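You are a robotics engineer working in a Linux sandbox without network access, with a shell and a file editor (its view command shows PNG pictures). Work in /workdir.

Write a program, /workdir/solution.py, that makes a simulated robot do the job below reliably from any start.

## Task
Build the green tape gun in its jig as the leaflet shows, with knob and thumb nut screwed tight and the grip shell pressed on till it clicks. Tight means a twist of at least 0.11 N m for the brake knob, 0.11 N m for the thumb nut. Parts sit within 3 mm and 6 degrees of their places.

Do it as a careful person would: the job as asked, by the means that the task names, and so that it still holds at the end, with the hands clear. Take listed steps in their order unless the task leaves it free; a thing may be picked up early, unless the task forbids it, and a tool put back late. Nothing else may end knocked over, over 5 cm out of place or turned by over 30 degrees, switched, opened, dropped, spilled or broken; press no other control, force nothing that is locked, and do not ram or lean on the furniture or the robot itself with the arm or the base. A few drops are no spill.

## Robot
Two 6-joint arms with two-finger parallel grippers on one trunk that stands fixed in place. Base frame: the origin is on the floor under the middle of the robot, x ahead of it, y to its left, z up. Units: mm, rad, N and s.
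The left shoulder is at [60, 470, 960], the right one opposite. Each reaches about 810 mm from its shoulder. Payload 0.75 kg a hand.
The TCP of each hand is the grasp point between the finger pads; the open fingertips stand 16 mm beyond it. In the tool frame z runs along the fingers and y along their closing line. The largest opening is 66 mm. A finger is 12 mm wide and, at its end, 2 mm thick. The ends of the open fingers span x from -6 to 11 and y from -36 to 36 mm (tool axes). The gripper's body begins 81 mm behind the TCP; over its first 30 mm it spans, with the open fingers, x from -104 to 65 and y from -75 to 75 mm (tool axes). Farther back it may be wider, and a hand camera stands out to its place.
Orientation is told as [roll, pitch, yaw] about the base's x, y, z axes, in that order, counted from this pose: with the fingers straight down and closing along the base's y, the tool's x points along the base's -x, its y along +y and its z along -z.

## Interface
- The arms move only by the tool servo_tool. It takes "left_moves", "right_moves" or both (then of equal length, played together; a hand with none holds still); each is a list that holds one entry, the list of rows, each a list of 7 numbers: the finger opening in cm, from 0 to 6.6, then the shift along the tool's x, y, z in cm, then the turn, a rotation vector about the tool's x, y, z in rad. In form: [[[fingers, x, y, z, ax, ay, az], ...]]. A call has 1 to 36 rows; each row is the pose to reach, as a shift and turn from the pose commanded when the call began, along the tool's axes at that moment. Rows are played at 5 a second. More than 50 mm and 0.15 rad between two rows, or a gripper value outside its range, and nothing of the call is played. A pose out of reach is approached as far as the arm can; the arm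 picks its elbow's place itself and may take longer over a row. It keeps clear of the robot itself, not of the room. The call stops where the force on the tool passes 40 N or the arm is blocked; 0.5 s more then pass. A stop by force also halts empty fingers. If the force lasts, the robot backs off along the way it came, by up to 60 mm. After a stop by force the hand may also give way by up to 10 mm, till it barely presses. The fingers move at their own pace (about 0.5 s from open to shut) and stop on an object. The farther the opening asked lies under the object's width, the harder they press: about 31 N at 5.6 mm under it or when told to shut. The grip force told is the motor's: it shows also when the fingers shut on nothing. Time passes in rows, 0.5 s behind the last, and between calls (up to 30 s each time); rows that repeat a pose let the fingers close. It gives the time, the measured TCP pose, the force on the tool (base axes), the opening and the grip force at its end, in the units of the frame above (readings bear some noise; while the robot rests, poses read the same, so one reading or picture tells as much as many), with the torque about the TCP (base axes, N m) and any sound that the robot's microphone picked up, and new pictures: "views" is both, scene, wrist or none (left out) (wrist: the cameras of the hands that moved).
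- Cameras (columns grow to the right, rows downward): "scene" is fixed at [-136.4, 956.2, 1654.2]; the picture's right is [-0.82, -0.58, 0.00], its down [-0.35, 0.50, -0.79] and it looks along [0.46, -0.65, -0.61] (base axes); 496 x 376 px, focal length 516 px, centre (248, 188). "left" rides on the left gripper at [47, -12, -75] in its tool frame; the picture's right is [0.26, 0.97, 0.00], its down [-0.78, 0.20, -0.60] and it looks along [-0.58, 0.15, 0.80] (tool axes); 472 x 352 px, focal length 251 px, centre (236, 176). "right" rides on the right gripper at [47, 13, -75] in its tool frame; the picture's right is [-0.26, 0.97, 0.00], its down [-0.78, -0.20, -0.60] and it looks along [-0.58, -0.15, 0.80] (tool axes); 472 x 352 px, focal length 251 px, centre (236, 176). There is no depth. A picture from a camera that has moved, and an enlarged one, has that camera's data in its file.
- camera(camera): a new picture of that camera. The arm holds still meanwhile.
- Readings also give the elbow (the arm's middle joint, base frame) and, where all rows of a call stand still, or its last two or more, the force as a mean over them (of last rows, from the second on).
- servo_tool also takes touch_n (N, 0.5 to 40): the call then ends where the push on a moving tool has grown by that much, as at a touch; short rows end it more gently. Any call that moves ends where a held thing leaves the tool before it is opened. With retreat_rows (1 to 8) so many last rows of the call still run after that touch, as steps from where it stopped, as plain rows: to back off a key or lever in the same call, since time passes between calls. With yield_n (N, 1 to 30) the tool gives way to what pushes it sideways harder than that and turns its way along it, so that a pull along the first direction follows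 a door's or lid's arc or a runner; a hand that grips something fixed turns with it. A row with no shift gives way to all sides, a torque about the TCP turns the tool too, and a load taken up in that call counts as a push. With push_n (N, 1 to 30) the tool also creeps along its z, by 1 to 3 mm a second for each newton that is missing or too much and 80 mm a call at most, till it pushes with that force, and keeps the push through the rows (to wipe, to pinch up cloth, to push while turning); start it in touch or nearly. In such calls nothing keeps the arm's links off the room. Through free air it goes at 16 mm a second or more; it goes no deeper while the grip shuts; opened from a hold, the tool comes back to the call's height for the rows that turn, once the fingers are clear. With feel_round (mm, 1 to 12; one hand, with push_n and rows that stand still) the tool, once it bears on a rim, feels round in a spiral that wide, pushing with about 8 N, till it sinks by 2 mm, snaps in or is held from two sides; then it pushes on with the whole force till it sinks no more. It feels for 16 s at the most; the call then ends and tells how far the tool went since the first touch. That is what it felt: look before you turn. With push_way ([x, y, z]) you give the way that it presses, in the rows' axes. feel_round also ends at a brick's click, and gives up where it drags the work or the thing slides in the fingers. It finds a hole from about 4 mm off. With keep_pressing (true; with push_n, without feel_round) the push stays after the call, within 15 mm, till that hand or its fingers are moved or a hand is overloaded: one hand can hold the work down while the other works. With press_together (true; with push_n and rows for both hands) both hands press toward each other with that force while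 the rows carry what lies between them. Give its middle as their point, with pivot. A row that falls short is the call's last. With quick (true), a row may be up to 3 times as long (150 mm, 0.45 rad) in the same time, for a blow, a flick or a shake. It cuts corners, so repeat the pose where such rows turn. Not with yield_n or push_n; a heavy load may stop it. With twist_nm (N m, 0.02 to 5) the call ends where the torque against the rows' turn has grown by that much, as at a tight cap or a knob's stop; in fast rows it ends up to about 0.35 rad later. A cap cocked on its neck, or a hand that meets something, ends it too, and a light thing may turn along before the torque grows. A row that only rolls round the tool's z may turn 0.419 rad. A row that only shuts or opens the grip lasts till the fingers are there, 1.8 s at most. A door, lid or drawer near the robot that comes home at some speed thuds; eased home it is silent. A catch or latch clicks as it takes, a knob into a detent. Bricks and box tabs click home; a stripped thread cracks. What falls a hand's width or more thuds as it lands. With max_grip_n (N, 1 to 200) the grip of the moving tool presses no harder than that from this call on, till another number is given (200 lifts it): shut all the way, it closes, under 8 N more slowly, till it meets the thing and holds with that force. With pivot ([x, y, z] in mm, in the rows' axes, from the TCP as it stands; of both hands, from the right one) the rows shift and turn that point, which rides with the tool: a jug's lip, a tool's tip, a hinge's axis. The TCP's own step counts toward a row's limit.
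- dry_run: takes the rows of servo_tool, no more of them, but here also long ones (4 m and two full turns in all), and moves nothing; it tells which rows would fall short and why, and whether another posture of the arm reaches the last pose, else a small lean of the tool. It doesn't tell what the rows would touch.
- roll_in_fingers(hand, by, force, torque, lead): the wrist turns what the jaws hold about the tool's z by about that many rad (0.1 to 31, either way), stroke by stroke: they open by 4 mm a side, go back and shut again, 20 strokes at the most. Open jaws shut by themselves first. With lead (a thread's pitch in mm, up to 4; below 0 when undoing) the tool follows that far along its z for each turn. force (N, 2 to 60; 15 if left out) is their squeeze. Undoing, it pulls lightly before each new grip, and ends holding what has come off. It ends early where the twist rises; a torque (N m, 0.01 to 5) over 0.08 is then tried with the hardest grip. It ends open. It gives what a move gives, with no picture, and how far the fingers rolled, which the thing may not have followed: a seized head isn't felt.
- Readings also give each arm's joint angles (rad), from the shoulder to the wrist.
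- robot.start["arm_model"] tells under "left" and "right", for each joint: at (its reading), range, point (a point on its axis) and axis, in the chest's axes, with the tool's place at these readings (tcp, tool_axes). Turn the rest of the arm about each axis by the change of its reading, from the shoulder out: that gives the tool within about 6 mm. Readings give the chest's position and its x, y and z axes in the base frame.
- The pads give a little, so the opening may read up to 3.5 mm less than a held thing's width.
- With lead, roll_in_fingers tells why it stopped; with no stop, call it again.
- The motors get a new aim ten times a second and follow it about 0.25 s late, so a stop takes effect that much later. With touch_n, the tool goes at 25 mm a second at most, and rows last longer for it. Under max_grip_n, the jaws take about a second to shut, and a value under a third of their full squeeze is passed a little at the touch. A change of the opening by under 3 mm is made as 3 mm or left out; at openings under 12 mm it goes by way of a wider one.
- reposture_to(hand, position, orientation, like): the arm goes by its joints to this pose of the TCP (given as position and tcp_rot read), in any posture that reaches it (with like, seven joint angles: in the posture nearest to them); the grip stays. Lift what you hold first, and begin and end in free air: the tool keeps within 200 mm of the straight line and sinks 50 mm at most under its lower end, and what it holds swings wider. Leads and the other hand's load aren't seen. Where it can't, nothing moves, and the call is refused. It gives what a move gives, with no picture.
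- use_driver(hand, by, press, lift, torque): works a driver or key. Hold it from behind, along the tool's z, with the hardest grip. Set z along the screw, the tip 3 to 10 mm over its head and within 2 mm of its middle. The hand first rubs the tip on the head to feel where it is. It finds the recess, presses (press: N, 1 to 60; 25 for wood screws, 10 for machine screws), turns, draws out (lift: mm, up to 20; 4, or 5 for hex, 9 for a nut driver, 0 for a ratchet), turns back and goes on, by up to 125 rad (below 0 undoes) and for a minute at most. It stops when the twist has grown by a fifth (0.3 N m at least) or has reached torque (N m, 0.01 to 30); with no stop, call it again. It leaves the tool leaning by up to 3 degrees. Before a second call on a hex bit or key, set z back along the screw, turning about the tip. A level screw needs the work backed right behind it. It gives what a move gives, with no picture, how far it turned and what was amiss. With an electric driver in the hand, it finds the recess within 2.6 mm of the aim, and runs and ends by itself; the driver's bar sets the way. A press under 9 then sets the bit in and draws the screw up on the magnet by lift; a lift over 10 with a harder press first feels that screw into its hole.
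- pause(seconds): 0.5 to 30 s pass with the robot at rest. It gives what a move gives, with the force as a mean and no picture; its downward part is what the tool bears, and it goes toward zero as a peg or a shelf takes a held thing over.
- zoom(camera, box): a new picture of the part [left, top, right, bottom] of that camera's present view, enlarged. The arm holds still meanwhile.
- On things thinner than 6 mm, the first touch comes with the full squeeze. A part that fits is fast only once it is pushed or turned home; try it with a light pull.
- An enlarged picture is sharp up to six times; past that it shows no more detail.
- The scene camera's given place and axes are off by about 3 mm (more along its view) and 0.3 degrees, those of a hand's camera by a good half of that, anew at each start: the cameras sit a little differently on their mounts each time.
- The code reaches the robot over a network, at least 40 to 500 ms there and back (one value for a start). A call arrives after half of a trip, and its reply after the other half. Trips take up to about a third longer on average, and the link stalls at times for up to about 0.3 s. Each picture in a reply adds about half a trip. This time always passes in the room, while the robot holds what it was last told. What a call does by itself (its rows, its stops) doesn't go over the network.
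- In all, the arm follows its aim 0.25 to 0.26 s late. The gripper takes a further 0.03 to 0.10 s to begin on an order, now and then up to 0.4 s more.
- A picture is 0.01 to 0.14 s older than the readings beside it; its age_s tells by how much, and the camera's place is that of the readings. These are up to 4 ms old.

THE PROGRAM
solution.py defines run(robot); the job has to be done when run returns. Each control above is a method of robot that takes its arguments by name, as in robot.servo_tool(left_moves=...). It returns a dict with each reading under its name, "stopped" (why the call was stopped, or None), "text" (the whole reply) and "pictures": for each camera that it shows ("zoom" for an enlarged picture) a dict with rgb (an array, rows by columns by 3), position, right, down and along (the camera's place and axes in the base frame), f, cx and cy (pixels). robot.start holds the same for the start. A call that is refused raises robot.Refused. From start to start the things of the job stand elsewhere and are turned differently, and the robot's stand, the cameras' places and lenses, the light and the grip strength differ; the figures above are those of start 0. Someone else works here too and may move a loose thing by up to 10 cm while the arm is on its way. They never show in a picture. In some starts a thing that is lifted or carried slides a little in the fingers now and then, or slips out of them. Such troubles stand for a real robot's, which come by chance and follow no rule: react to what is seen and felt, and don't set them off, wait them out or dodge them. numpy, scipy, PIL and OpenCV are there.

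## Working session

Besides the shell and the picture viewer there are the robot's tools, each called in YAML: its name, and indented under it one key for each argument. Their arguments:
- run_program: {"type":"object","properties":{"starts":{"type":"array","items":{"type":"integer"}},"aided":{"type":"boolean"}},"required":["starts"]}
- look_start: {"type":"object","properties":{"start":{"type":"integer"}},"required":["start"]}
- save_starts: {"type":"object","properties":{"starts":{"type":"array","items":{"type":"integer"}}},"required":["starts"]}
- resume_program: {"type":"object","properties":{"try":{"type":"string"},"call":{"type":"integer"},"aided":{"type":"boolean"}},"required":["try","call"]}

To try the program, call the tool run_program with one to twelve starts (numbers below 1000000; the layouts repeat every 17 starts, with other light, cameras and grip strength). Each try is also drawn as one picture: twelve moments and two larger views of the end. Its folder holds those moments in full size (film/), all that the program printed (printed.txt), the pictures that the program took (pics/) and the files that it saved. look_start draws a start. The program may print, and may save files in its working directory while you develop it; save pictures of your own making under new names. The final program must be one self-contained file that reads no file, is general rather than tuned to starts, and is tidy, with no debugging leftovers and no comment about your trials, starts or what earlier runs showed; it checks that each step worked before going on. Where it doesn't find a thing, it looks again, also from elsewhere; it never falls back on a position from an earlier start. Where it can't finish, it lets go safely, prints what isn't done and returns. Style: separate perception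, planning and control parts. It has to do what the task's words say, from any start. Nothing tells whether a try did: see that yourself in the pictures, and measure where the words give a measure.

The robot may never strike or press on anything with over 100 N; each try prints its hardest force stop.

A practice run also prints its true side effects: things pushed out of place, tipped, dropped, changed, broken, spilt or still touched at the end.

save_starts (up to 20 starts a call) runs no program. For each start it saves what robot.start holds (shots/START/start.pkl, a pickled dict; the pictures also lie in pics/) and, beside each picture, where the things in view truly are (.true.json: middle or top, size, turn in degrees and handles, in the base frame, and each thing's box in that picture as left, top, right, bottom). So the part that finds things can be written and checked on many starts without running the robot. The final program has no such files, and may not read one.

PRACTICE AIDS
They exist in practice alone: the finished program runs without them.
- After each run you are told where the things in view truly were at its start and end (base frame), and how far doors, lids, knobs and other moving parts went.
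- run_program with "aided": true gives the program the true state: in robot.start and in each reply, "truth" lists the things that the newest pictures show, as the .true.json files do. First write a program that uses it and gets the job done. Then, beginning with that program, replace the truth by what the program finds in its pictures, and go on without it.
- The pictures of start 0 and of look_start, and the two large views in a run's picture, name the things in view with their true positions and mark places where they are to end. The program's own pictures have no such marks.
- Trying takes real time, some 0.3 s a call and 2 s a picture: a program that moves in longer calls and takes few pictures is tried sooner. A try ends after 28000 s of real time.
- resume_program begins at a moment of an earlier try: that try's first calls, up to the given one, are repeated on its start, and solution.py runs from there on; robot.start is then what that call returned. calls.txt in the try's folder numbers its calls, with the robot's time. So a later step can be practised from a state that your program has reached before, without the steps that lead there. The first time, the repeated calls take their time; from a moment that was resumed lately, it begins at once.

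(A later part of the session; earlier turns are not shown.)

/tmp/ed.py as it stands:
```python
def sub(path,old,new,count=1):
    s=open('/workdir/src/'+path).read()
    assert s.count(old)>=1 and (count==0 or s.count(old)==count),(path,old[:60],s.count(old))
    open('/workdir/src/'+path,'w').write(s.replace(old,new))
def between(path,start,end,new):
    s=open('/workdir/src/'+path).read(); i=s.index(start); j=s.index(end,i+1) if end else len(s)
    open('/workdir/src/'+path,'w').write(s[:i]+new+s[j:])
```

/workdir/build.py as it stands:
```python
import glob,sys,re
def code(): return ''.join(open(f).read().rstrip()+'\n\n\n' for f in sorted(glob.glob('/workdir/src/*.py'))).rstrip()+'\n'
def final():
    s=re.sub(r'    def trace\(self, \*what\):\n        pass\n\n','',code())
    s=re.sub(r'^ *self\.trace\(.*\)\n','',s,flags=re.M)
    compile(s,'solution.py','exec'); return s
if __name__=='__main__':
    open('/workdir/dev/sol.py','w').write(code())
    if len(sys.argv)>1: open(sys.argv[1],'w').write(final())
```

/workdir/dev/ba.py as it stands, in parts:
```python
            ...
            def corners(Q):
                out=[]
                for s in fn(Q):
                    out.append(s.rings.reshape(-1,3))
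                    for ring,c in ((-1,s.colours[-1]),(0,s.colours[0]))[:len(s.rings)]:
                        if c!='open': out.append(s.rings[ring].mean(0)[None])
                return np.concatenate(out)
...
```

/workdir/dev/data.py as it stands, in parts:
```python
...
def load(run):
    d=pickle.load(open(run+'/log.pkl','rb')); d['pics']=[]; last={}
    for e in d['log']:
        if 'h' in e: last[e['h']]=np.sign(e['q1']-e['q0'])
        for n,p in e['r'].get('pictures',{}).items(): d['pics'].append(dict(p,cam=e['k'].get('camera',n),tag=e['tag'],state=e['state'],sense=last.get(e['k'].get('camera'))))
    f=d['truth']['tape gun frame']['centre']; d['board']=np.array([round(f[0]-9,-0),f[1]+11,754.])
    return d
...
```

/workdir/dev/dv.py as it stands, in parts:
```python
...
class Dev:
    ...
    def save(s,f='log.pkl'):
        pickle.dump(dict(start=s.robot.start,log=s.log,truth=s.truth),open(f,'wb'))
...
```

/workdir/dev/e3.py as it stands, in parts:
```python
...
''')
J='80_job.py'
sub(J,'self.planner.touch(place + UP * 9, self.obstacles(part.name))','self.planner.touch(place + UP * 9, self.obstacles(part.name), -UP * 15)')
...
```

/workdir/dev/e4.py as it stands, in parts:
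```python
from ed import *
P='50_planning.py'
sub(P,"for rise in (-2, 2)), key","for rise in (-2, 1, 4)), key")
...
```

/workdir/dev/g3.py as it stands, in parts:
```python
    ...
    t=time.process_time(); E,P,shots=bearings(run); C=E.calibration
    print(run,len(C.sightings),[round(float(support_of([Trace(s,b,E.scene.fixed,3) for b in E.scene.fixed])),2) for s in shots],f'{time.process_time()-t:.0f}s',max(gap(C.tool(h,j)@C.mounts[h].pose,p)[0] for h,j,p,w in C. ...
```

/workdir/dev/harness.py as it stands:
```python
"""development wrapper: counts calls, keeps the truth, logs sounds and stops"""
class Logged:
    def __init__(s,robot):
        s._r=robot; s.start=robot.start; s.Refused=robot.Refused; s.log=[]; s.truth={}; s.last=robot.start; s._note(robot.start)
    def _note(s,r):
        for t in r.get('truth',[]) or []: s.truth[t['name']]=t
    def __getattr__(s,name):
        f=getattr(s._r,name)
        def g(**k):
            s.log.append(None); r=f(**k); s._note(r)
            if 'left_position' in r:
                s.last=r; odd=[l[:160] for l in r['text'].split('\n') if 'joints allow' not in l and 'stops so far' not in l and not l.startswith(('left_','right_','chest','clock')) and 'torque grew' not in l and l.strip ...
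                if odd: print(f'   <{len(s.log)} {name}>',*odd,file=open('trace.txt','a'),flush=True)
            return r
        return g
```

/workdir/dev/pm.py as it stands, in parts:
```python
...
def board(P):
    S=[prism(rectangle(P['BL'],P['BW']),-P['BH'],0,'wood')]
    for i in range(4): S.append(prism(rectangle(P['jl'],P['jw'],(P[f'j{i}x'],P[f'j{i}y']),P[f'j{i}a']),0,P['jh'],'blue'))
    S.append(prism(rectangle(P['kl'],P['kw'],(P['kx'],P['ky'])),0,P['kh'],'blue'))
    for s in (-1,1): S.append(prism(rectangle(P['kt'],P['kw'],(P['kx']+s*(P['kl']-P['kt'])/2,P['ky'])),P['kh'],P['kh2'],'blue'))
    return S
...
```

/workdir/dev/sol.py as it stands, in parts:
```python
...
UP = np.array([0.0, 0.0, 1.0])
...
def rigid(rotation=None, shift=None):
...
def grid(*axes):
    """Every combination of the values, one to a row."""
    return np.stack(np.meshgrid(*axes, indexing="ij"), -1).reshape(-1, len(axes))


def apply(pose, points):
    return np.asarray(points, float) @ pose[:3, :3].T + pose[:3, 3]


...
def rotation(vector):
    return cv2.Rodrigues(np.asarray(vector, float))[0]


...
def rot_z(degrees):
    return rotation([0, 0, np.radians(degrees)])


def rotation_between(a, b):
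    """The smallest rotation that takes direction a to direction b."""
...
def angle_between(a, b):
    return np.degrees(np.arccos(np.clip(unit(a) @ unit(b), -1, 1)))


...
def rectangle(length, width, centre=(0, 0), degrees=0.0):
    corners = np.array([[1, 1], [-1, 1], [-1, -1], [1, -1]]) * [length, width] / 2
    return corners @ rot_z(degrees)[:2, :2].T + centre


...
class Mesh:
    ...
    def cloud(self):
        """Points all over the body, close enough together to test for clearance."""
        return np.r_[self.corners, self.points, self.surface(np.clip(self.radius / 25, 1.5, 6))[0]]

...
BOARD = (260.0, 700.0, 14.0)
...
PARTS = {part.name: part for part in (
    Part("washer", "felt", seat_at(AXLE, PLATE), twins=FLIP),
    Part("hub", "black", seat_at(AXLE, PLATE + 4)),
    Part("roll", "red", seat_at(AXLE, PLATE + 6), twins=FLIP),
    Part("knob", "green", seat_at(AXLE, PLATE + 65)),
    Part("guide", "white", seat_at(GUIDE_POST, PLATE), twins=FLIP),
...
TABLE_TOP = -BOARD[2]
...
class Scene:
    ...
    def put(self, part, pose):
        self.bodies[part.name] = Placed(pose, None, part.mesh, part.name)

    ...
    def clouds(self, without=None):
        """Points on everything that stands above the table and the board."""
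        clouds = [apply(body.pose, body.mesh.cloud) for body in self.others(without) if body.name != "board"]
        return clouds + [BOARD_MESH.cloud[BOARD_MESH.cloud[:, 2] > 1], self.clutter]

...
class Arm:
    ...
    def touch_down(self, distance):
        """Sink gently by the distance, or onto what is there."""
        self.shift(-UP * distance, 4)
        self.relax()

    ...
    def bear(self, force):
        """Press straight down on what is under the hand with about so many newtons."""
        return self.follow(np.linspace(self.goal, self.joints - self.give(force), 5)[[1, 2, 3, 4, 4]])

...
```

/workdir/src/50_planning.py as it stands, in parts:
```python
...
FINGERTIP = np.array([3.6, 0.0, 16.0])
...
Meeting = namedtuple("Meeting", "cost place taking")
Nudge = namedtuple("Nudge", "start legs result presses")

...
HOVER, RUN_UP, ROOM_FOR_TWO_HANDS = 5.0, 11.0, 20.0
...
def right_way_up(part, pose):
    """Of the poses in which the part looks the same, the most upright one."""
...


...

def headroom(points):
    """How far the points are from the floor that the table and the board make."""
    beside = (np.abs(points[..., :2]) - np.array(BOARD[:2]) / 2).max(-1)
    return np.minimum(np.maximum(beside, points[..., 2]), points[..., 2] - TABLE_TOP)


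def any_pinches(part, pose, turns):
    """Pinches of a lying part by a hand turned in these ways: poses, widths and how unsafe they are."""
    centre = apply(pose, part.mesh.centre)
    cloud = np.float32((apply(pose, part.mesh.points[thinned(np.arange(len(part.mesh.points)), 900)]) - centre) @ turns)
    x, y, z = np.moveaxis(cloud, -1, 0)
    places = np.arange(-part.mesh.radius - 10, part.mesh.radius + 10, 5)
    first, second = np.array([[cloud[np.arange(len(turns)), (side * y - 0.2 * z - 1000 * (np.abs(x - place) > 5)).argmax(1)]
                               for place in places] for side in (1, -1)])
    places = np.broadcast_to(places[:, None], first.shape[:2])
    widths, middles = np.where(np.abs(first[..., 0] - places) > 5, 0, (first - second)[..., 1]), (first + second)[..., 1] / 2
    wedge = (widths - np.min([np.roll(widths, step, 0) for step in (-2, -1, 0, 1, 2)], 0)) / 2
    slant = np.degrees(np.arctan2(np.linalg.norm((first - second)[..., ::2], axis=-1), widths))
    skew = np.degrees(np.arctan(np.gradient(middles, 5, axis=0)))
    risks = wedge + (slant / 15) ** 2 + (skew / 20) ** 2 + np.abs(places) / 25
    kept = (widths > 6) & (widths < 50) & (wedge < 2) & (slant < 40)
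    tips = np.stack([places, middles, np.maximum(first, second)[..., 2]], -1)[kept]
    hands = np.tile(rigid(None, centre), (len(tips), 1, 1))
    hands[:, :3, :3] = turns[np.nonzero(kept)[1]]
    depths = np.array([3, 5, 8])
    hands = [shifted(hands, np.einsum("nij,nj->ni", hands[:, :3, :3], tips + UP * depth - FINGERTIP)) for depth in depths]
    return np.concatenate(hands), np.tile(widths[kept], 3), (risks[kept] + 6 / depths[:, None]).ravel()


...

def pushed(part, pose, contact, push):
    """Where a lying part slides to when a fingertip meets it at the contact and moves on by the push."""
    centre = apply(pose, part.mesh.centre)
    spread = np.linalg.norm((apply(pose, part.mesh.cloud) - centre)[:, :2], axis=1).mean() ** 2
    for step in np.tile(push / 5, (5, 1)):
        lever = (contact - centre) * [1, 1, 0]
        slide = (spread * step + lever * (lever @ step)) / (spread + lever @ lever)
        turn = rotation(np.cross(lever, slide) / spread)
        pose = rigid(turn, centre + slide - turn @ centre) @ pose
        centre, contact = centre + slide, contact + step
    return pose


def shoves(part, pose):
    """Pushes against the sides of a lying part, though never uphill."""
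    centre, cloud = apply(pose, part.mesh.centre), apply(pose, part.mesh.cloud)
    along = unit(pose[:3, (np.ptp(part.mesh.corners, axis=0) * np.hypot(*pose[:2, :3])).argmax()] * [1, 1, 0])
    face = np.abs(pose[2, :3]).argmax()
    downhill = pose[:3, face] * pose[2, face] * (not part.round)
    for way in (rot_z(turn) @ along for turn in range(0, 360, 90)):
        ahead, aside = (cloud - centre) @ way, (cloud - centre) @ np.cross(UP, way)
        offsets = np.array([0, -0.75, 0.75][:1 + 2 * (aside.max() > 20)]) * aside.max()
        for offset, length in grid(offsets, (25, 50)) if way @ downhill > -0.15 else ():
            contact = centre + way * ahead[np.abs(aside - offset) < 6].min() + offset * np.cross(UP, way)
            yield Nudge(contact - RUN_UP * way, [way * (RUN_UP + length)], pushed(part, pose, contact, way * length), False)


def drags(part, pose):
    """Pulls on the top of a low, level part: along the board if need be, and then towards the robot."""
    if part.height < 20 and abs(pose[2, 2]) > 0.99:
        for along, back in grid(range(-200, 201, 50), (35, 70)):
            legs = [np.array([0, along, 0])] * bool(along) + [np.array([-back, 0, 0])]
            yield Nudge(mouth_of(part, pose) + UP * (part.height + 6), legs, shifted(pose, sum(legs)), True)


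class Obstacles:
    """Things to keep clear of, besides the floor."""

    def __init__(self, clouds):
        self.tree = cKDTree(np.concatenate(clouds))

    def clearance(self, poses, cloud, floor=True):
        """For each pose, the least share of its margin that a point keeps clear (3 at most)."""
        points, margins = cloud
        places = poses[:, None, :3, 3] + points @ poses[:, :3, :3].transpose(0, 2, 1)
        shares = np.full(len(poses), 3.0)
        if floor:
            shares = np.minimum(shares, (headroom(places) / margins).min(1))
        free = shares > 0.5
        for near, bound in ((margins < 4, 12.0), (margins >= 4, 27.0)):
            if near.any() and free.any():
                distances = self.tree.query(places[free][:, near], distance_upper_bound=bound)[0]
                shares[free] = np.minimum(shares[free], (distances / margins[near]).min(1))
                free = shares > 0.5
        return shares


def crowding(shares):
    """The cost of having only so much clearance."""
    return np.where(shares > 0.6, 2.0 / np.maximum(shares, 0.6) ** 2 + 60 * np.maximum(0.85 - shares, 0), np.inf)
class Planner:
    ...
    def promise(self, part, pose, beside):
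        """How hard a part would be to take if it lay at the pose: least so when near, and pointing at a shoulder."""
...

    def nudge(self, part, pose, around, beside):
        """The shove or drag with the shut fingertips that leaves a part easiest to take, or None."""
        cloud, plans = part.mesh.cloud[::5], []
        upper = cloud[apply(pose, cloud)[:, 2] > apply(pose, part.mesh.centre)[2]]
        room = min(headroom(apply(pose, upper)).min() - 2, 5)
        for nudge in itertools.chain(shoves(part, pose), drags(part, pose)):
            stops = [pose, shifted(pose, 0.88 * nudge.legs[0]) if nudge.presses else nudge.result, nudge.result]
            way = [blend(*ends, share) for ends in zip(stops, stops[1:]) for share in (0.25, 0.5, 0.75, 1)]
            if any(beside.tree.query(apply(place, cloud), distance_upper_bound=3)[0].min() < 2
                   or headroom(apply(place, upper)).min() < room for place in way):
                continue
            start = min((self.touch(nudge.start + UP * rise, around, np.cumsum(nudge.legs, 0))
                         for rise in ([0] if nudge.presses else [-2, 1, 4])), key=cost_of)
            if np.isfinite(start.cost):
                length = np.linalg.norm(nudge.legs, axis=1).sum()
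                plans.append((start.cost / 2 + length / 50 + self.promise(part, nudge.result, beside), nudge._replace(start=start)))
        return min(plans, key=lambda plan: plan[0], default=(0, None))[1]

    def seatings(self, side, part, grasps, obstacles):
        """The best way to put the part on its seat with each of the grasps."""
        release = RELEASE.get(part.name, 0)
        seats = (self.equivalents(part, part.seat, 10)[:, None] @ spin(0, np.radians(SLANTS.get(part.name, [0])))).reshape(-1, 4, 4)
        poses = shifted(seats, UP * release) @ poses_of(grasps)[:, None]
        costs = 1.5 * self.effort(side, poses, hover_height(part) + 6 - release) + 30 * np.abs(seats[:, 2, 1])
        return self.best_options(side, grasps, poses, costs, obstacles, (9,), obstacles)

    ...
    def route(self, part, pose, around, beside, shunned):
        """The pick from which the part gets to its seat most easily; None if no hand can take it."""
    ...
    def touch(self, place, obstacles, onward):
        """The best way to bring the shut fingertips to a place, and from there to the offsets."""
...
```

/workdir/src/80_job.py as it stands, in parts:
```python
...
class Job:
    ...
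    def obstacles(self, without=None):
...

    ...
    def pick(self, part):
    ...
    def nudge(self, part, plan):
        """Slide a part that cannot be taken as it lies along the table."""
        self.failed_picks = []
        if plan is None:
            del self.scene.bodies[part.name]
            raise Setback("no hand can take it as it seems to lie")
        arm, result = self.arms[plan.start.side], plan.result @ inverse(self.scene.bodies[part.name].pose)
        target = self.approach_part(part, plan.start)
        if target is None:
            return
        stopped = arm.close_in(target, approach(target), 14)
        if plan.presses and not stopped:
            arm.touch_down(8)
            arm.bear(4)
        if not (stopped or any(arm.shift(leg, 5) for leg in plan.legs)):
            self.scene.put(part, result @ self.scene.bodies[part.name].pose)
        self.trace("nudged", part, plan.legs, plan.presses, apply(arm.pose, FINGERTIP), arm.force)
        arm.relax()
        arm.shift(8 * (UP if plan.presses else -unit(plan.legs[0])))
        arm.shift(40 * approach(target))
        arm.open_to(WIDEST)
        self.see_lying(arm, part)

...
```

```bash
cd /workdir && cat src/10_geometry.py | sed -n 90,174p; cat src/25_models.py | sed -n 1,145p
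```

```text
    return np.linalg.norm(twist[:3]), np.degrees(np.linalg.norm(twist[3:]))


def blend(first, last, share):
    return nudged(first, share * difference(last, first))


def tool_rotation(heading, lean, roll=0.0):
    """Fingers down, leaned towards the heading, then rolled (degrees)."""
    return rot_z(heading) @ rot_y(-lean) @ TOOL_DOWN @ rot_z(roll)


def spin(axis, angles):
    """A stack of poses turned about the x (0), y (1) or z (2) axis."""
    angles = np.asarray(angles, float)
    poses = np.tile(np.eye(4), angles.shape + (1, 1))
    i, j = (axis + 1) % 3, (axis + 2) % 3
    poses[..., i, i] = poses[..., j, j] = np.cos(angles)
    poses[..., j, i] = np.sin(angles)
    poses[..., i, j] = -np.sin(angles)
    return poses


class Linkage:
    """One arm's nominal kinematics in the base frame; works on stacks too."""

    UPPER, FORE, HAND = 305.94, 300.0, 199.7
    CRANK = np.arctan2(60.0, 300.0)
    MOVING = [0, 1, 3, 4, 5, 6]

    def __init__(self, side, start):
        model = start["arm_model"][side]
        self.shoulder = np.array(start["chest position"]) + model["point"][1]
        self.low, self.high = np.array(model["range"])[self.MOVING].T
        self.signs = np.array([-1, 1, 1, -1, 1, -1]) if side == "left" else np.ones(6)

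    def links(self, joints):
        """Frames at the elbow, at the wrist (before it bends) and at the TCP."""
        a = np.moveaxis(np.asarray(joints) * self.signs, -1, 0)
        upper = rigid(None, self.shoulder) @ spin(2, a[0]) @ spin(1, a[1] + self.CRANK)
        elbow = upper @ rigid(None, UP * self.UPPER) @ spin(1, a[2] - self.CRANK)
        wrist = elbow @ rigid(None, UP * self.FORE) @ spin(2, a[3])
        return elbow, wrist, wrist @ spin(1, a[4]) @ spin(2, a[5]) @ rigid(None, UP * self.HAND)

    def forward(self, joints):
        return self.links(joints)[2]

    def solve(self, poses, near=None):
        """Joints for the poses, elbow up and the wrist bent the nearer way; NaN where out of reach."""
        wrist = poses[..., :3, 3] - poses[..., :3, 2] * self.HAND - self.shoulder
        span = np.linalg.norm(wrist, axis=-1)
        span = np.where((span < self.UPPER + self.FORE) & (span > 100), span, np.nan)
        yaw = np.arctan2(wrist[..., 1], wrist[..., 0])
        slope = np.arccos(wrist[..., 2] / span)
        spare = (self.UPPER ** 2 - self.FORE ** 2) / span
        upper = slope - np.arccos((span + spare) / (2 * self.UPPER)) - self.CRANK
        fore = slope + np.arccos((span - spare) / (2 * self.FORE))
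        turn = spin(1, -fore) @ spin(2, -yaw) @ poses
        twist = np.arctan2(turn[..., 1, 2], turn[..., 0, 2]) * self.signs[3]
        way = np.where(np.cos(twist - (0 if near is None else near[..., 3])) < 0, -1, 1)
        return np.stack([yaw, upper, fore - upper,
                         np.arctan2(way * turn[..., 1, 2], way * turn[..., 0, 2]),
                         way * np.arccos(np.clip(turn[..., 2, 2], -1, 1)),
                         np.arctan2(way * turn[..., 2, 1], -way * turn[..., 2, 0])], -1) * self.signs

    def room(self, joints):
        """Radians left to a limit or a straight elbow."""
        low = np.maximum(self.low, [-np.inf, -np.inf, self.CRANK + 0.16, -np.inf, -np.inf, -np.inf])
        return np.nan_to_num(np.minimum(joints - low, self.high - joints).min(-1), nan=-1.0)

    def loads(self, joints):
        """Levers (m) of the elbow, wrist and hand about each joint that gravity loads."""
        elbow, wrist, tool = self.links(joints)
        hinge = elbow[..., :3, 1]
        moment = np.cross(UP, tool[..., :3, 2]) * self.HAND / 1000
        fore = (np.cross(UP, elbow[..., :3, 2]) * hinge).sum(-1) * self.FORE / 1000
        upper = (np.cross(UP, elbow[..., :3, 3] - self.shoulder) * hinge).sum(-1) / 1000
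        hand = (moment * hinge).sum(-1)
        roll = (moment * wrist[..., :3, 2]).sum(-1) * self.signs[3]
        bend = (moment * wrist[..., :3, 1]).sum(-1)
        none = np.zeros_like(upper)
        return np.stack([none, 1.4 * upper + fore + 0.4 * hand, fore + 0.4 * hand,
                         0.4 * roll, 0.4 * bend, none], -1)


BOARD = (260.0, 700.0, 14.0)
BOARD_TOP = 754.0
PLATE = 3.0
POST_TOP = 55.0
POST_HEADING = 118.0
AXLE = np.array([45.6, 75.5])
MIDDLE_POST = np.array([-32.7, 25.3])
SQUARE_POST = MIDDLE_POST + 35.0 * rot_z(POST_HEADING)[:2, 0]
GUIDE_POST = MIDDLE_POST - 35.0 * rot_z(POST_HEADING)[:2, 0]
HANDLE = rigid(rot_z(-90), [41.9, -72.9, 27.0])


def handle_outline():
    along = np.r_[-55.8, np.linspace(-49, 49, 22), 55.8]
    front = np.c_[along, -15.5 - 1.23 * np.cos(2 * np.pi * (along - 2.0) / 27.7)]
    t = np.linspace(-1, 1, 9)
    back = np.c_[-55.8 * t, 17.0 - 1.1 * t - 2.0 * t ** 2]
    radii = np.zeros(len(front) + len(back))
    radii[[0, len(front) - 1, len(front), -1]] = 2.7
    return rounded(np.r_[front, back], radii, 2)


def post(centre, radius, shoulder, tip, top):
    return lathe([(radius, PLATE), (radius, shoulder), (tip, shoulder + 0.01),
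                  (tip, top - 1.5), (tip - 1, top)], "steel", centre, 16)


def frame_solids():
    plate = [(78.4, 67.5), (66.4, 101.6), (31.3, 107.5), (-60.7, 67.6),
             (-52.5, 17.2), (-22.6, -20.7), (61.5, -20.7)]
    peg = [(3, 0), (3, 5), (2, 6)]
    return [prism(rounded(plate, 7.6), 0, PLATE, "plate"),
            post(AXLE, 4, 66.2, 3, 78), post(MIDDLE_POST, 4, POST_TOP, 3, 74.4),
            post(GUIDE_POST, 3, POST_TOP, 2, 61.5),
            prism(rectangle(6.4, 6.4, SQUARE_POST, POST_HEADING), PLATE, POST_TOP, "steel"),
            lathe([(2, POST_TOP), (2, 60), (1, 61.5)], "steel", SQUARE_POST, 16),
            prism(rectangle(31.7, 9, (41.6, -11.6)), PLATE, 27.3, "plate"),
            decal(rectangle(36, 9, (11.6, 11.3), POST_HEADING), PLATE, "paper"),
            prism(handle_outline(), -13.8, 0, "green").moved(HANDLE),
            lathe(peg, "green", (34, 0), 12).moved(HANDLE),
            lathe(peg, "green", (-34, 0), 12).moved(HANDLE)]


def board_solids():
    blocks = [(29.6, 7.7, (74.5, 22.5), 78.9, 5.4), (29.6, 7.7, (-16.5, 91.7), 23.5, 5.4),
              (29.6, 7.7, (-61.2, 41.8), 98.9, 5.4), (29.6, 7.7, (-41.2, -4.5), 128.2, 5.4),
              (30, 15.3, (37.7, -103), 0, 11.7), (8, 15.3, (18.7, -103), 0, 20.5),
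              (8, 15.3, (63, -103), 0, 20.5), (6, 6, (-45, -300), 0, 13),
              (40, 7.5, (25.6, -237), 0, 7.3), (40, 7.5, (25.6, -273), 0, 7.3)]
    pegs = [(2.8, (-60, -225)), (3.8, (-60, -160)), (3.6, (-75, 175))]
    return ([prism(rectangle(*BOARD[:2]), -BOARD[2], 0, "wood"), decal(rectangle(12, 100, (-119, 288)), 0, "paper")]
            + [prism(rectangle(*block[:4]), 0, block[4], "blue") for block in blocks]
            + [lathe([(radius, 0), (radius, 13)], "blue", centre, 12) for radius, centre in pegs])


def bores(outline, height):
    return [decal(outline, height, "hole"), decal(outline, 0, "hole", -1)]


def part_solids():
    """Each part as it sits in the gun, with its origin under the middle of its bore."""
    hub = [(44, 0), (44, 2), (35, 2.01), (35, 48.5), (32, 48.51), (32, 2.5), (11, 2.51), (11, 61)]
    roll = [(38.1, 0), (41.2, 0), (51, 0), (51, 48), (41.2, 48), (38.1, 48), (38.1, 0)]
    return {
        "washer": [lathe([(17, 0), (17, 4)], "felt", sides=32)] + bores(circle(4.7), 4),
        "hub": [lathe(hub, "black", sides=48), decal(circle(4.4), 61, "hole")],
        "roll": [lathe(roll, ["open", "card", "red", "red", "red", "card", "card", "open"], sides=48)],
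        "knob": [lathe([(14.6, 0), (14.6, 11.8), (14.2, 11.81), (14.2, 14), (12, 16)], "green", sides=32),
                 decal(circle(3.5), 0, "hole", -1)],
        "guide": [lathe([(7, 0), (7, 51.5)], "white")] + bores(circle(3.4), 51.5),
        "rubber": [lathe([(14.3, 0), (15, 0.8), (15, 50.7), (14.3, 51.5)], "rubber", sides=32)]
        + bores(circle(4.4), 51.5),
        "wiper": [prism(rectangle(13.8, 13.8), 0, 51.5, "yellow"),
                  prism(rectangle(37.1, 1.4, (25.45, 0)), 2, 49.5, "yellow")] + bores(rectangle(7.5, 7.5), 51.5),
        "cheek": [prism(rounded(rectangle(98, 28), 7), 0, 7, "green")] + bores(circle(3.3, sides=16), 7)
        + bores(circle(2.3, (35, 0), 16), 7) + bores(circle(2.3, (-35, 0), 16), 7),
        "nut": [lathe([(6.9, 0), (6.9, 2.8), (12, 2.81), (12, 12)], "brass")] + bores(circle(3.4), 12),
        "shell": [prism(handle_outline(), 0, 14.2, "green"), decal(rectangle(69.5, 15.7, (7.7, 0)), 14.2, "rubber")]
        + [decal(circle(3.4, (x, 0), 16), 0, "hole", -1) for x in (34, -34)],
    }


FINGER_SECTIONS = [(-81, -20, 20, 8.5, 28), (-62, -22, 22, 7, 28), (-53, -28.5, 29.5, 6, 28),
                   (-46, -28, 27, 5.5, 27.5), (-35, -20.1, 18.4, 5.2, 24.8), (16, -1.4, 8.7, 0, 1)]
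HAND_BOXES = [((-21, -75, -105), (22, 75, -81)), ((-36, -36, -142), (36, 36, -95)),
              ((-104, -40, -148), (-36, 40, -105)), ((-28, -28, -235), (28, 28, -140)),
              ((22, -34, -100), (65, 34, -68))]
CAMERA_MOUNTS = {"left": rigid(rotation(np.radians([-31.14, -23.97, 72.45])), [47.2, -12.4, -74.6]),
                 "right": rigid(rotation(np.radians([-25.64, -33.36, 100.78])), [47.1, 12.6, -75.4])}


def finger_solids(opening):
    """Both fingers in the tool frame; only the tapering tips have trustworthy edges."""
    solids = []
    for side in (1, -1):
        rings = [level(np.array([[high, outer], [low, outer], [low, inner], [high, inner]])[::side]
                       * [1, side] + [0, side * opening / 2], z)
                 for z, low, high, inner, outer in FINGER_SECTIONS]
        solids += [Solid(rings[-2:], ["open", "finger", "finger"]), Solid(rings[:-1], "finger", False)]
    return solids


def hand_solids(opening):
    boxes = [prism(rectangle(*np.subtract(high, low)[:2], np.add(high, low)[:2] / 2), low[2], high[2], "finger", False)
             for low, high in HAND_BOXES]
    return finger_solids(opening) + boxes


BOARD_MESH = Mesh(board_solids(), 2.0)


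class Part:
    """A part's shape and looks, where it goes, and the turns that leave it the same."""

    def __init__(self, name, colour, seat, is_round=True, twins=()):
        self.name, self.colour, self.seat, self.round = name, colour, seat, is_round
        self.mesh = Mesh(part_solids()[name], 1.0)
        self.height = np.ptp(self.mesh.corners[:, 2])
        middle = rigid(None, UP * self.mesh.centre[2])
        self.twins = [np.eye(4)] + [middle @ rigid(turn) @ inverse(middle) for turn in twins]
        points, normals, colours = self.mesh.surface(self.mesh.radius / 6)
        own = colours == COLOUR_NAMES.index(colour)
        self.patches, self.patch_normals = points[own], normals[own]
        self.patch_area = (self.mesh.radius / 6) ** 2


def seat_at(centre, z, heading=0.0):
    return rigid(rot_z(heading), [*centre, z])


FLIP = (rot_x(180),)
PARTS = {part.name: part for part in (
    Part("washer", "felt", seat_at(AXLE, PLATE), twins=FLIP),
    Part("hub", "black", seat_at(AXLE, PLATE + 4)),
    Part("roll", "red", seat_at(AXLE, PLATE + 6), twins=FLIP),
    Part("knob", "green", seat_at(AXLE, PLATE + 65)),
    Part("guide", "white", seat_at(GUIDE_POST, PLATE), twins=FLIP),
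    Part("rubber", "rubber", seat_at(MIDDLE_POST, PLATE), twins=FLIP),
    Part("wiper", "yellow", seat_at(SQUARE_POST, PLATE, POST_HEADING), False, FLIP),
    Part("cheek", "green", seat_at(MIDDLE_POST, POST_TOP, POST_HEADING), False, (rot_z(180), rot_x(180), rot_y(180))),
    Part("nut", "brass", seat_at(MIDDLE_POST, POST_TOP + 7)),
    Part("shell", "green", shifted(HANDLE, UP * 1.5), False))}
CLOSE_FITS = ("hub", "knob", "guide", "rubber", "cheek", "nut")
```

```bash
cd /workdir && ls runs/*/cp_shell.pkl | tr '\n' ' '; grep -n "shell" runs/034_start82/trace.txt | cut -c1-200 | head -24; grep -n "def find_clutter" -A32 src/35_search.py; cat dev/devsol.py
```

```text
runs/022_start13/cp_shell.pkl runs/022_start2/cp_shell.pkl runs/022_start6/cp_shell.pkl runs/023_start34/cp_shell.pkl runs/023_start35/cp_shell.pkl runs/023_start38/cp_shell.pkl runs/023_start39/cp_shell.pkl runs/023_start41/cp_shell.pkl runs/023_start44/cp_shell.pkl runs/023_start48/cp_shell.pkl runs/024_start34/cp_shell.pkl runs/024_start35/cp_shell.pkl runs/024_start39/cp_shell.pkl runs/024_start41/cp_shell.pkl runs/024_start44/cp_shell.pkl runs/024_start48/cp_shell.pkl runs/024_start49/cp_shell.pkl runs/026_start52/cp_shell.pkl runs/026_start56/cp_shell.pkl runs/026_start59/cp_shell.pkl runs/027_start58/cp_shell.pkl runs/027_start62/cp_shell.pkl runs/027_start64/cp_shell.pkl runs/027_start78/cp_shell.pkl runs/028_start63/cp_shell.pkl runs/028_start65/cp_shell.pkl runs/028_start66/cp_shell.pkl runs/032_start65/cp_shell.pkl runs/033_start65/cp_shell.pkl runs/034_start68/cp_shell.pkl runs/034_start70/cp_shell.pkl runs/034_start71/cp_shell.pkl runs/034_start72/cp_shell.pkl runs/034_start74/cp_shell.pkl runs/034_start77/cp_shell.pkl runs/034_start82/cp_shell.pkl runs/034_start84/cp_shell.pkl 3:[28 50s] found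 shell [ 144.5 -337.7    0.5]
278:== checkpoint shell call 629 cpu 180 ([555.0, 50.0], -90.0)
279:[633 1526s] seen shell v60 sup 0.74 sc 5.4 [ 149.1 -337.7   -1.6] tilt 32 ([146, -339, 1], 30, -100) n2
280:[642 1545s] nudged shell [array([ 59.8, -12.2,   0. ])] False [ 177.8 -304.8    6.7] [-8.8 -2.   1.6]
281:[648 1550s] seen shell v61 sup 0.75 sc 7.4 [ 155.9 -344.5   -5.6] tilt 4 ([155, -344, -7], 0, -114) n2
282:[651 1561s] seen shell v62 sup 0.71 sc 4.3 [ 159.7 -337.9   -8.5] tilt 1 ([155, -344, -7], 0, -114) n2
283:[654 1567s] seen shell v63 sup 0.66 sc 3.8 [ 160.6 -336.    -8.8] tilt 1 ([155, -344, -7], 0, -114) n2
284:[663 1589s] at grasp shell right [ 1.  -0.7  0.7] 5.6 1.5
285:[665 1591s] shut shell 32.4 33
286:[668 1593s] held shell v64 sup 0.67 sc 1.7 [ 158.4 -337.3   26.9] tilt 0 ([153, -344, 28], 1, -114) n2 in [-21.8  -3.5  46.7] w 32.4
287:[668 1593s] move shell right seat
288:[674 1606s] held shell v65 sup 0.63 sc 4.7 [ 40.5 -79.3  46.7] tilt 0 ([41, -80, 46], 1, -90) n3 in [-23.4  -3.1  46.2] w 32.4
289:[674 1606s] line up shell [ 0.2  6.7 -1.6] 1.9
290:[681 1616s] held shell v66 sup 0.66 sc 4.5 [ 41.3 -72.4  47. ] tilt 1 ([42, -73, 46], 1, -92) n3 in [-21.1  -0.6  41.7] w 32.4
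291:[681 1616s] line up shell [-1.  -0.5 -1.9] 1.1
292:[686 1628s] lower shell 0 [-0.3  1.6  4.1] [-10.4  -5.8   5.4]
293:[688 1633s] lower shell 3 [-1.7 -2.   3. ] [-0.4  2.6  0.9]
294:[690 1638s] lower shell 3 [ 0.3 -0.7  0.7] [-10.   -5.6   5.1]
295:[694 1639s] held shell v67 sup 0.67 sc 4.4 [ 40.2 -73.8  37.4] tilt 2 ([40, -73, 37], 1, -90) n3 in [-21.9  -0.1  42. ] w 32.4
296:[695 1644s] lower shell 0 [-1.2 -0.4  2. ] [5.4 1.6 0.3]
297:[703 1649s] seen shell v68 sup 0.65 sc 5.5 [ 40.9 -73.5  36.8] tilt 1 ([40, -73, 37], 0, -91) n4
298:[709 1669s] touch shell [1.2 0.5 4.6] [3.2 3.8 1. ]
299:[710 1670s] pushed shell 6 [ 0.4 -0.2  4. ] [-0.5  1.2  9.5]
300:[711 1672s] pushed shell 10 [ 0.4 -0.3  3.8] [ 6.7  5.8 13.6]
61:def find_clutter(shots, bodies):
62-    """Plan of other things that stand beside the board, known by their warm colours."""
63-    images = []
64-    for shot in shots:
65-        tints = shot.tints()
66-        warm = np.float32((tints[..., 0] > -1.75) & ((tints[..., 2] > -0.06) | (tints[..., 1] > 0.1))) * shot.free
67-        for body in bodies:
68-            corners = apply(shot.relative(body), body.mesh.corners)
69-            if corners[:, 2].min() > 20:
70-                cv2.fillConvexPoly(warm, cv2.convexHull(np.int32(shot.project(corners))), 0)
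71-        images.append(warm)
72-    clutter = np.uint8(np.maximum(plan_vote(shots, images, 0), plan_vote(shots, images, 20)) > 0.48)
73-    return cv2.morphologyEx(clutter, cv2.MORPH_OPEN, disc(5))
74-
75-
76-def find_board(shots):
77-    """The board's rough pose, from its wood and the frame's green handle; None if not seen."""
78-    step, half = 6.0, 66
79-    xs, ys = np.arange(-640, 640, step), np.arange(-760, 760, step)
80-    view = np.zeros((len(xs), len(ys), 2), np.float32)
81-    for shot in shots:
82-        view[..., 0] += plan_view(shot, np.sign(shot.colour_odds("wood")), 0, xs, ys)
83-        view[..., 1] += plan_view(shot, np.maximum(shot.colour_odds("green"), 0), HANDLE[2, 3], xs, ys)
84-    best = (0.0, None)
85-    for yaw in np.arange(0, 360, 3.0):
86-        pattern = np.zeros((2 * half + 1, 2 * half + 1, 2), np.float32)
87-        for outline, weights in ((rectangle(BOARD[0] + 50, BOARD[1] + 50), (-1, 0)), (rectangle(*BOARD[:2]), (1, 0)),
88-                                 (frame_solids()[0].rings[0, :, :2], (-2, 0)),
89-                                 (apply(HANDLE, level(rectangle(130, 50), 0))[:, :2], (0, 3))):
90-            corners = outline @ rot_z(yaw)[:2, :2].T / step + half
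91-            cv2.fillPoly(pattern, [np.round(corners[:, ::-1]).astype(np.int32)], weights)
92-        scores = cv2.matchTemplate(view, pattern, cv2.TM_CCORR)
93-        i, j = np.unravel_index(scores.argmax(), scores.shape)
import sys
sys.path.insert(0,'/workdir/dev')
from drive import *
def run(robot):
    go(robot,limit=20)
```

```bash
cd /workdir && python3 build.py && cat > dev/n1.py <<'E'
from drive import *
from PIL import ImageDraw
def cp(run,name='shell'): return pickle.load(open(f'/workdir/runs/{run}/cp_{name}.pkl','rb'))[0]
def plan_img(job,poses=(),part=None):
    im=Image.new('RGB',(420,520),'white'); d=ImageDraw.Draw(im); f=lambda p:(p[0]+60,-p[1]+20-0)
    d.rectangle([f((-130,0)),f((130,-350))],outline='brown')
    for c in job.scene.clouds():
        for p in c[::3]: d.point(f(p),fill='black')
    for q in poses:
        for p in apply(q,part.mesh.cloud[::5]): d.point(f(p),fill='green')
    return im
if __name__=='__main__':
    runs=['023_start35','024_start35','026_start52','023_start48','024_start48','028_start65','034_start82','034_start77']
    M=Image.new('RGB',(420*4,1040))
    for i,r in enumerate(runs): M.paste(plan_img(cp(r)),(420*(i%4),520*(i//4)))
    M.resize((1260,780)).save('/tmp/m.png')
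E
cd dev && python3 n1.py
```

```text
(no output)
```

View /tmp/m.png

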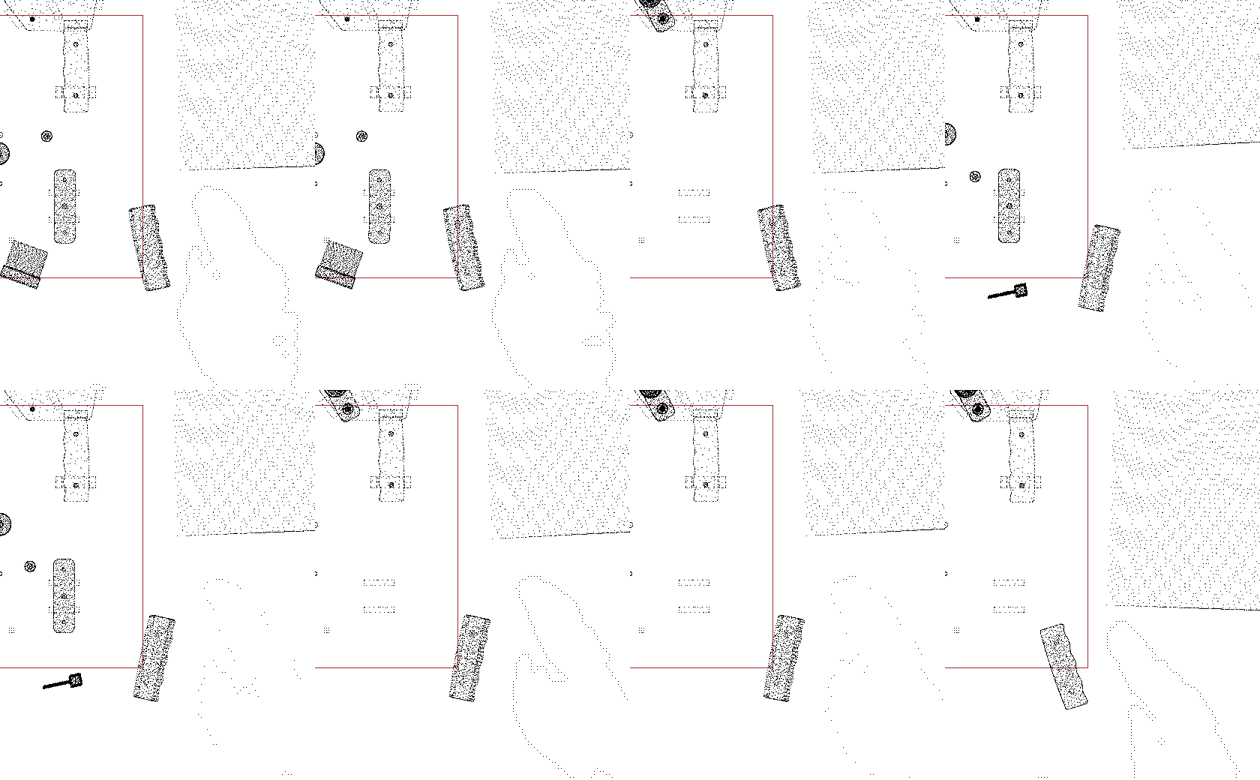

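```bash
cd /workdir/dev && cat ed.py && python3 - <<'E'
from ed import *
P='50_planning.py'
sub(P,'Nudge = namedtuple("Nudge", "start legs result presses")','Nudge = namedtuple("Nudge", "start legs stops presses")')
between(P,'def headroom(points):','def any_pinches(','''def beside_board(points):
    """How far the points lie outside the board's outline."""
    return (np.abs(points[..., :2]) - np.array(BOARD[:2]) / 2).max(-1)


def headroom(points):
    """How far the points are from the floor that the table and the board make."""
    return np.minimum(np.maximum(beside_board(points), points[..., 2]), points[..., 2] - TABLE_TOP)


''')
between(P,'def pushed(part, pose, contact, push):','def shoves(','''def slid(part, pose, contact, legs):
    """The poses through which a lying part slides when a fingertip takes it along the legs by the contact."""
    centre, stops = apply(pose, part.mesh.centre), []
    spread = np.linalg.norm((apply(pose, part.mesh.cloud) - centre)[:, :2], axis=1).mean() ** 2
    for step in np.repeat(legs, 6, axis=0) / 6:
        lever = (contact - centre) * [1, 1, 0]
        slide = (spread * step + lever * (lever @ step)) / (spread + lever @ lever)
        turn = rotation(np.cross(lever, slide) / spread)
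        pose = rigid(turn, centre + slide - turn @ centre) @ pose
        centre, contact = centre + slide, contact + step
        stops.append(pose)
    return stops


''')
sub(P,'[way * (RUN_UP + length)], pushed(part, pose, contact, way * length), False)','[way * (RUN_UP + length)], slid(part, pose, contact, [way * length]), False)')
between(P,'def drags(part, pose):','class Obstacles:','''def drags(part, pose):
    """Pulls on the top of a level part: along the board if need be, and then towards the robot."""
    end = max(part.mesh.radius - 22, 0)
    for x, along, back in grid(np.unique([-end, 0, end]), range(-200, 201, 50), (35, 70)):
        contact = apply(pose, [x, 0, part.height * (pose[2, 2] > 0)])
        legs = [np.array([0, along, 0])] * bool(along) + [np.array([-back, 0, 0])]
        yield Nudge(contact + 6 * UP, legs, slid(part, pose, contact, legs), True)


def hauls(part, pose):
    """Pulls that press a part which leans on the board's edge flat, and bring it onto the board."""
    x, y = np.ptp(part.mesh.corners[:, :2], axis=0) / 2 - 6
    spots = grid(np.linspace(-x, x, 15), (-y, 0, y), [part.height * (pose[2, 2] > 0)])
    spot = spots[beside_board(apply(pose, spots)).argmin()]
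    contact = apply(pose, spot)
    turn = rotation_between(pose[:3, 2] * np.sign(pose[2, 2]), UP) @ pose[:3, :3]
    flat = rigid(turn, np.r_[contact[:2], part.height] - turn @ spot)
    for heading, length in grid(range(0, 360, 30), (50, 80)) if beside_board(contact) < 12 else ():
        legs = [rot_z(heading)[:, 0] * length]
        stops = slid(part, flat, contact, legs)
        if legs[0] @ pose[:3, 2] * pose[2, 2] < -0.2 * length and beside_board(apply(stops[-1], part.mesh.centre)) < -10:
            yield Nudge(contact + 6 * UP, legs, stops, True)


def nudges(part, pose):
    """The ways to slide a part as it lies; a low one can be taken along by its top."""
    yield from shoves(part, pose)
    if part.height < 20 and abs(pose[2, 2]) > 0.7:
        yield from drags(part, pose) if abs(pose[2, 2]) > 0.985 else hauls(part, pose)


''')
between(P,'    def nudge(self, part, pose, around, beside):','    def seatings(','''    def nudge(self, part, pose, around, beside):
        """The slide with the shut fingertips that leaves a part easiest to take, or None."""
        cloud, plans = part.mesh.cloud[::5], []
        upper = cloud[apply(pose, cloud)[:, 2] > apply(pose, part.mesh.centre)[2]]
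        room = min(headroom(apply(pose, upper)).min() - 2, 5)
        for nudge in nudges(part, pose):
            if any(headroom(apply(stop, upper)).min() < room for stop in nudge.stops):
                continue
            start = min((self.touch(nudge.start + UP * rise, around, np.cumsum(nudge.legs, 0))
                         for rise in ([0] if nudge.presses else [-2, 1, 4])), key=cost_of)
            if np.isfinite(start.cost):
                grazes = sum(beside.tree.query(apply(stop, cloud), distance_upper_bound=3)[0].min() < 2 for stop in nudge.stops)
                cost = start.cost / 2 + np.linalg.norm(nudge.legs, axis=1).sum() / 50 + 5 * grazes
                plans.append((cost + self.promise(part, nudge.stops[-1], beside), nudge._replace(start=start)))
        return min(plans, key=lambda plan: plan[0], default=(0, None))[1]

''')
J='80_job.py'
sub(J,'plan.result @ inverse','plan.stops[-1] @ inverse')
sub(J,'''            arm.touch_down(8)
            arm.bear(4)
''','''            arm.touch_down(8)
            arm.bear(3)
            arm.bear(4)
''')
E
cd .. && python3 build.py && grep -n "itertools" src/*.py; cat > dev/n2.py <<'E'
from n1 import *
import sys
def show(job,part,pose,tag):
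    job.scene.put(part,pose); t=time.process_time(); Pl=job.planner
    for _ in range(4):
        pose=right_way_up(part,job.scene.bodies[part.name].pose); sur=pose,job.obstacles(),job.obstacles(part.name)
        Pl.may_flip=pose[2,2]<.7; pick=Pl.route(part,*sur,lambda p:0)
        c=apply(pose,part.mesh.centre); y=np.degrees(np.arctan2(pose[1,0],pose[0,0]))
        if pick: print(tag,c,int(y),'PICK',pick.side,round(pick.cost,1),pick.grasp.cost,f'{time.process_time()-t:.0f}s'); return
        n=Pl.nudge(part,*sur)
        print(tag,c,int(y),'tilt',int(angle_between(pose[:3,2],UP)),n and (n.presses,np.round(n.legs)[:,:2].tolist(),apply(n.start.pose,FINGERTIP),round(n.start.cost,1)),f'{time.process_time()-t:.0f}s',flush=True)
        if not n: return
        job.scene.put(part,n.stops[-1])
part=PARTS['shell']
for r in sys.argv[1:]:
    job=cp(r); show(job,part,job.scene.bodies['shell'].pose,r)
    if r=='026_start52':
        for x,y,a in ((156,-300,88),(175,-313,93),(165,-260,87)): show(job,part,rigid(rot_z(a),[x,y,-14]),'flat')
E
cd dev && OMP_NUM_THREADS=1 python3 n2.py 026_start52 034_start82 028_start65 026_start56
```

```text
def sub(path,old,new,count=1):
    s=open('/workdir/src/'+path).read()
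    assert s.count(old)>=1 and (count==0 or s.count(old)==count),(path,old[:60],s.count(old))
    open('/workdir/src/'+path,'w').write(s.replace(old,new))
def between(path,start,end,new):
    s=open('/workdir/src/'+path).read(); i=s.index(start); j=s.index(end,i+1) if end else len(s)
    open('/workdir/src/'+path,'w').write(s[:i]+new+s[j:])
src/00_header.py:10:import itertools
src/20_shapes.py:141:        for k, i in itertools.product(range(count), range(size)):
026_start52 [ 138.6 -310.9    3. ] 102 tilt 22 (False, [[60.0, 13.0]], array([ 120.4, -358.2,    7. ]), np.float64(5.8)) 10s
026_start52 [ 156.1 -304.5    3. ] 141 PICK right 6.7 0 12s
flat [ 155.8 -300.    -6.9] 88 tilt 0 (True, [[0.0, -100.0], [-70.0, 0.0]], array([ 154.7, -336.7,    6.3]), np.float64(5.8)) 24s
flat [ 115.8 -412.6   -6.9] 37 PICK right 2.3 0.0 28s
flat [ 174.8 -313.    -6.9] 93 tilt 0 (True, [[0.0, -200.0], [-35.0, 0.0]], array([ 173.1, -276.3,    6.3]), np.float64(6.1)) 32s
flat [ 168.1 -499.9   -6.9] 142 PICK right 4.9 1.5 33s
flat [ 164.8 -260.    -6.9] 87 tilt 0 (True, [[0.0, -200.0], [-70.0, 0.0]], array([ 166.9, -223.3,    6.3]), np.float64(6.2)) 14s
flat [ 110.1 -462.3   -6.9] 109 PICK right 2.3 0.3 16s
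034_start82 [ 144.5 -337.7    0.5] 78 tilt 26 (True, [[-69.0, 40.0]], array([ 135.4, -350.6,   17.5]), np.float64(6.4)) 7s
034_start82 [  84.8 -311.1    7.1] 35 PICK right 1.2 0.0 10s
028_start65 [ 145.5 -337.5   -0.1] 78 tilt 27 (True, [[-69.0, 40.0]], array([ 136.4, -350.3,   17. ]), np.float64(6.4)) 9s
028_start65 [  85.8 -310.9    7.1] 34 PICK right 1.3 0.0 12s
026_start56 [ 144.1 -291.9    0.9] -84 tilt 21 (True, [[-69.0, -40.0]], array([ 131.8, -243.6,   19.9]), np.float64(6.4)) 16s
026_start56 [ 116.2 -297.5    7.1] -26 PICK right 1.8 0.0 22s
```

```bash
cd /workdir/dev && cat > n3.py <<'E'
from n1 import *
job=cp('026_start52'); part=PARTS['shell']; pose=job.scene.bodies['shell'].pose; Pl=job.planner; around,beside=job.obstacles(),job.obstacles('shell')
cloud=part.mesh.cloud[::5]; upper = cloud[apply(pose, cloud)[:, 2] > apply(pose, part.mesh.centre)[2]]; room = min(headroom(apply(pose, upper)).min() - 2, 5)
for n in nudges(part,pose):
    st=Pl.touch(n.start,around,np.cumsum(n.legs,0))
    print(n.presses,n.start,n.legs,min(headroom(apply(s,upper)).min() for s in n.stops).round(1),room.round(1),round(st.cost,1),apply(n.stops[-1],part.mesh.centre),Pl.promise(part,n.stops[-1],beside).round(1))
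E
OMP_NUM_THREADS=1 python3 n3.py
```

```text
Traceback (most recent call last):
  File "/workdir/dev/n3.py", line 6, in <module>
    print(n.presses,n.start,n.legs,min(headroom(apply(s,upper)).min() for s in n.stops).round(1),room.round(1),round(st.cost,1),apply(n.stops[-1],part.mesh.centre),Pl.promise(part,n.stops[-1],beside).round(1))
                                                                                                                                                                    ~~~~~~~~~~^^^^^^^^^^^^^^^^^^^^^^^^^
  File "/workdir/dev/sol.py", line 1905, in promise
    picks = [pick for side in SIDES for pick in self.picks(side, part, GRASPS[part.name], pose, around, beside)]
                                                ~~~~~~~~~~^^^^^^^^^^^^^^^^^^^^^^^^^^^^^^^^^^^^^^^^^^^^^^^^^^^^^
  File "/workdir/dev/sol.py", line 1879, in picks
    poses = self.equivalents(part, pose) @ poses_of(grasps)[:, None]
            ~~~~~~~~~~~~~~~~^^^^^^^^^^^^
  File "/workdir/dev/sol.py", line 1841, in equivalents
    twins = np.array([twin for twin in part.twins if self.may_flip or twin[2, 2] > 0])
                                                     ^^^^^^^^^^^^^
AttributeError: 'Planner' object has no attribute 'may_flip'
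```

```bash
cd /workdir/dev && sed -i 's/^cloud=part/Pl.may_flip=False; cloud=part/' n3.py && OMP_NUM_THREADS=1 python3 n3.py
```

```text
False [ 152.6 -376.9    3. ] [array([-7.5, 35.2,  0. ])] 3.1 1.1 5.7 [ 133.4 -286.5    3. ] 113.8
False [ 152.6 -376.9    3. ] [array([-12.7,  59.7,   0. ])] 3.1 1.1 5.7 [ 128.2 -262.     3. ] 114.1
False [ 124.6 -244.9    3. ] [array([  7.5, -35.2,   0. ])] 3.1 1.1 8.5 [ 143.8 -335.4    3. ] 113.4
False [ 124.6 -244.9    3. ] [array([ 12.7, -59.7,   0. ])] 3.1 1.1 8.5 [ 149.  -359.8    3. ] 113.2
False [ 110. -317.    3.] [array([35.2,  7.5,  0. ])] 3.1 1.1 8.2 [ 163.1 -305.7    3. ] 115.9
False [ 110. -317.    3.] [array([59.7, 12.7,  0. ])] 3.1 1.1 23.3 [ 187.5 -300.5    3. ] 118.3
False [ 120.4 -358.2    3. ] [array([35.2,  7.5,  0. ])] 3.1 1.1 5.6 [ 147.2 -305.4    3. ] 111.3
False [ 120.4 -358.2    3. ] [array([59.7, 12.7,  0. ])] 3.1 1.1 5.9 [ 156.1 -304.5    3. ] 76.3
False [ 101.3 -275.4    3. ] [array([35.2,  7.5,  0. ])] 3.1 1.1 8.2 [ 148.9 -312.9    3. ] 113.0
False [ 101.3 -275.4    3. ] [array([59.7, 12.7,  0. ])] 3.1 1.1 23.2 [ 157.3 -310.6    3. ] 111.0
True [ 121.4 -264.9   24.4] [array([-43.3,  25. ,   0. ])] -0.0 1.1 6.2 [ 112.9 -277.7    7.1] 73.7
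True [ 121.4 -264.9   24.4] [array([-69.3,  40. ,   0. ])] -0.0 1.1 6.1 [  91.2 -258.8    7.1] 59.2
True [ 121.4 -264.9   24.4] [array([-50.,   0.,   0.])] -0.0 1.1 6.2 [ 114.2 -294.7    7.1] 59.0
True [ 121.4 -264.9   24.4] [array([-80.,   0.,   0.])] -0.0 1.1 6.1 [  90.7 -285.5    7.1] 55.1
True [ 121.4 -264.9   24.4] [array([-69.3, -40. ,   0. ])] -0.0 1.1 6.1 [ 106.4 -314.1    7.1] 54.7
```

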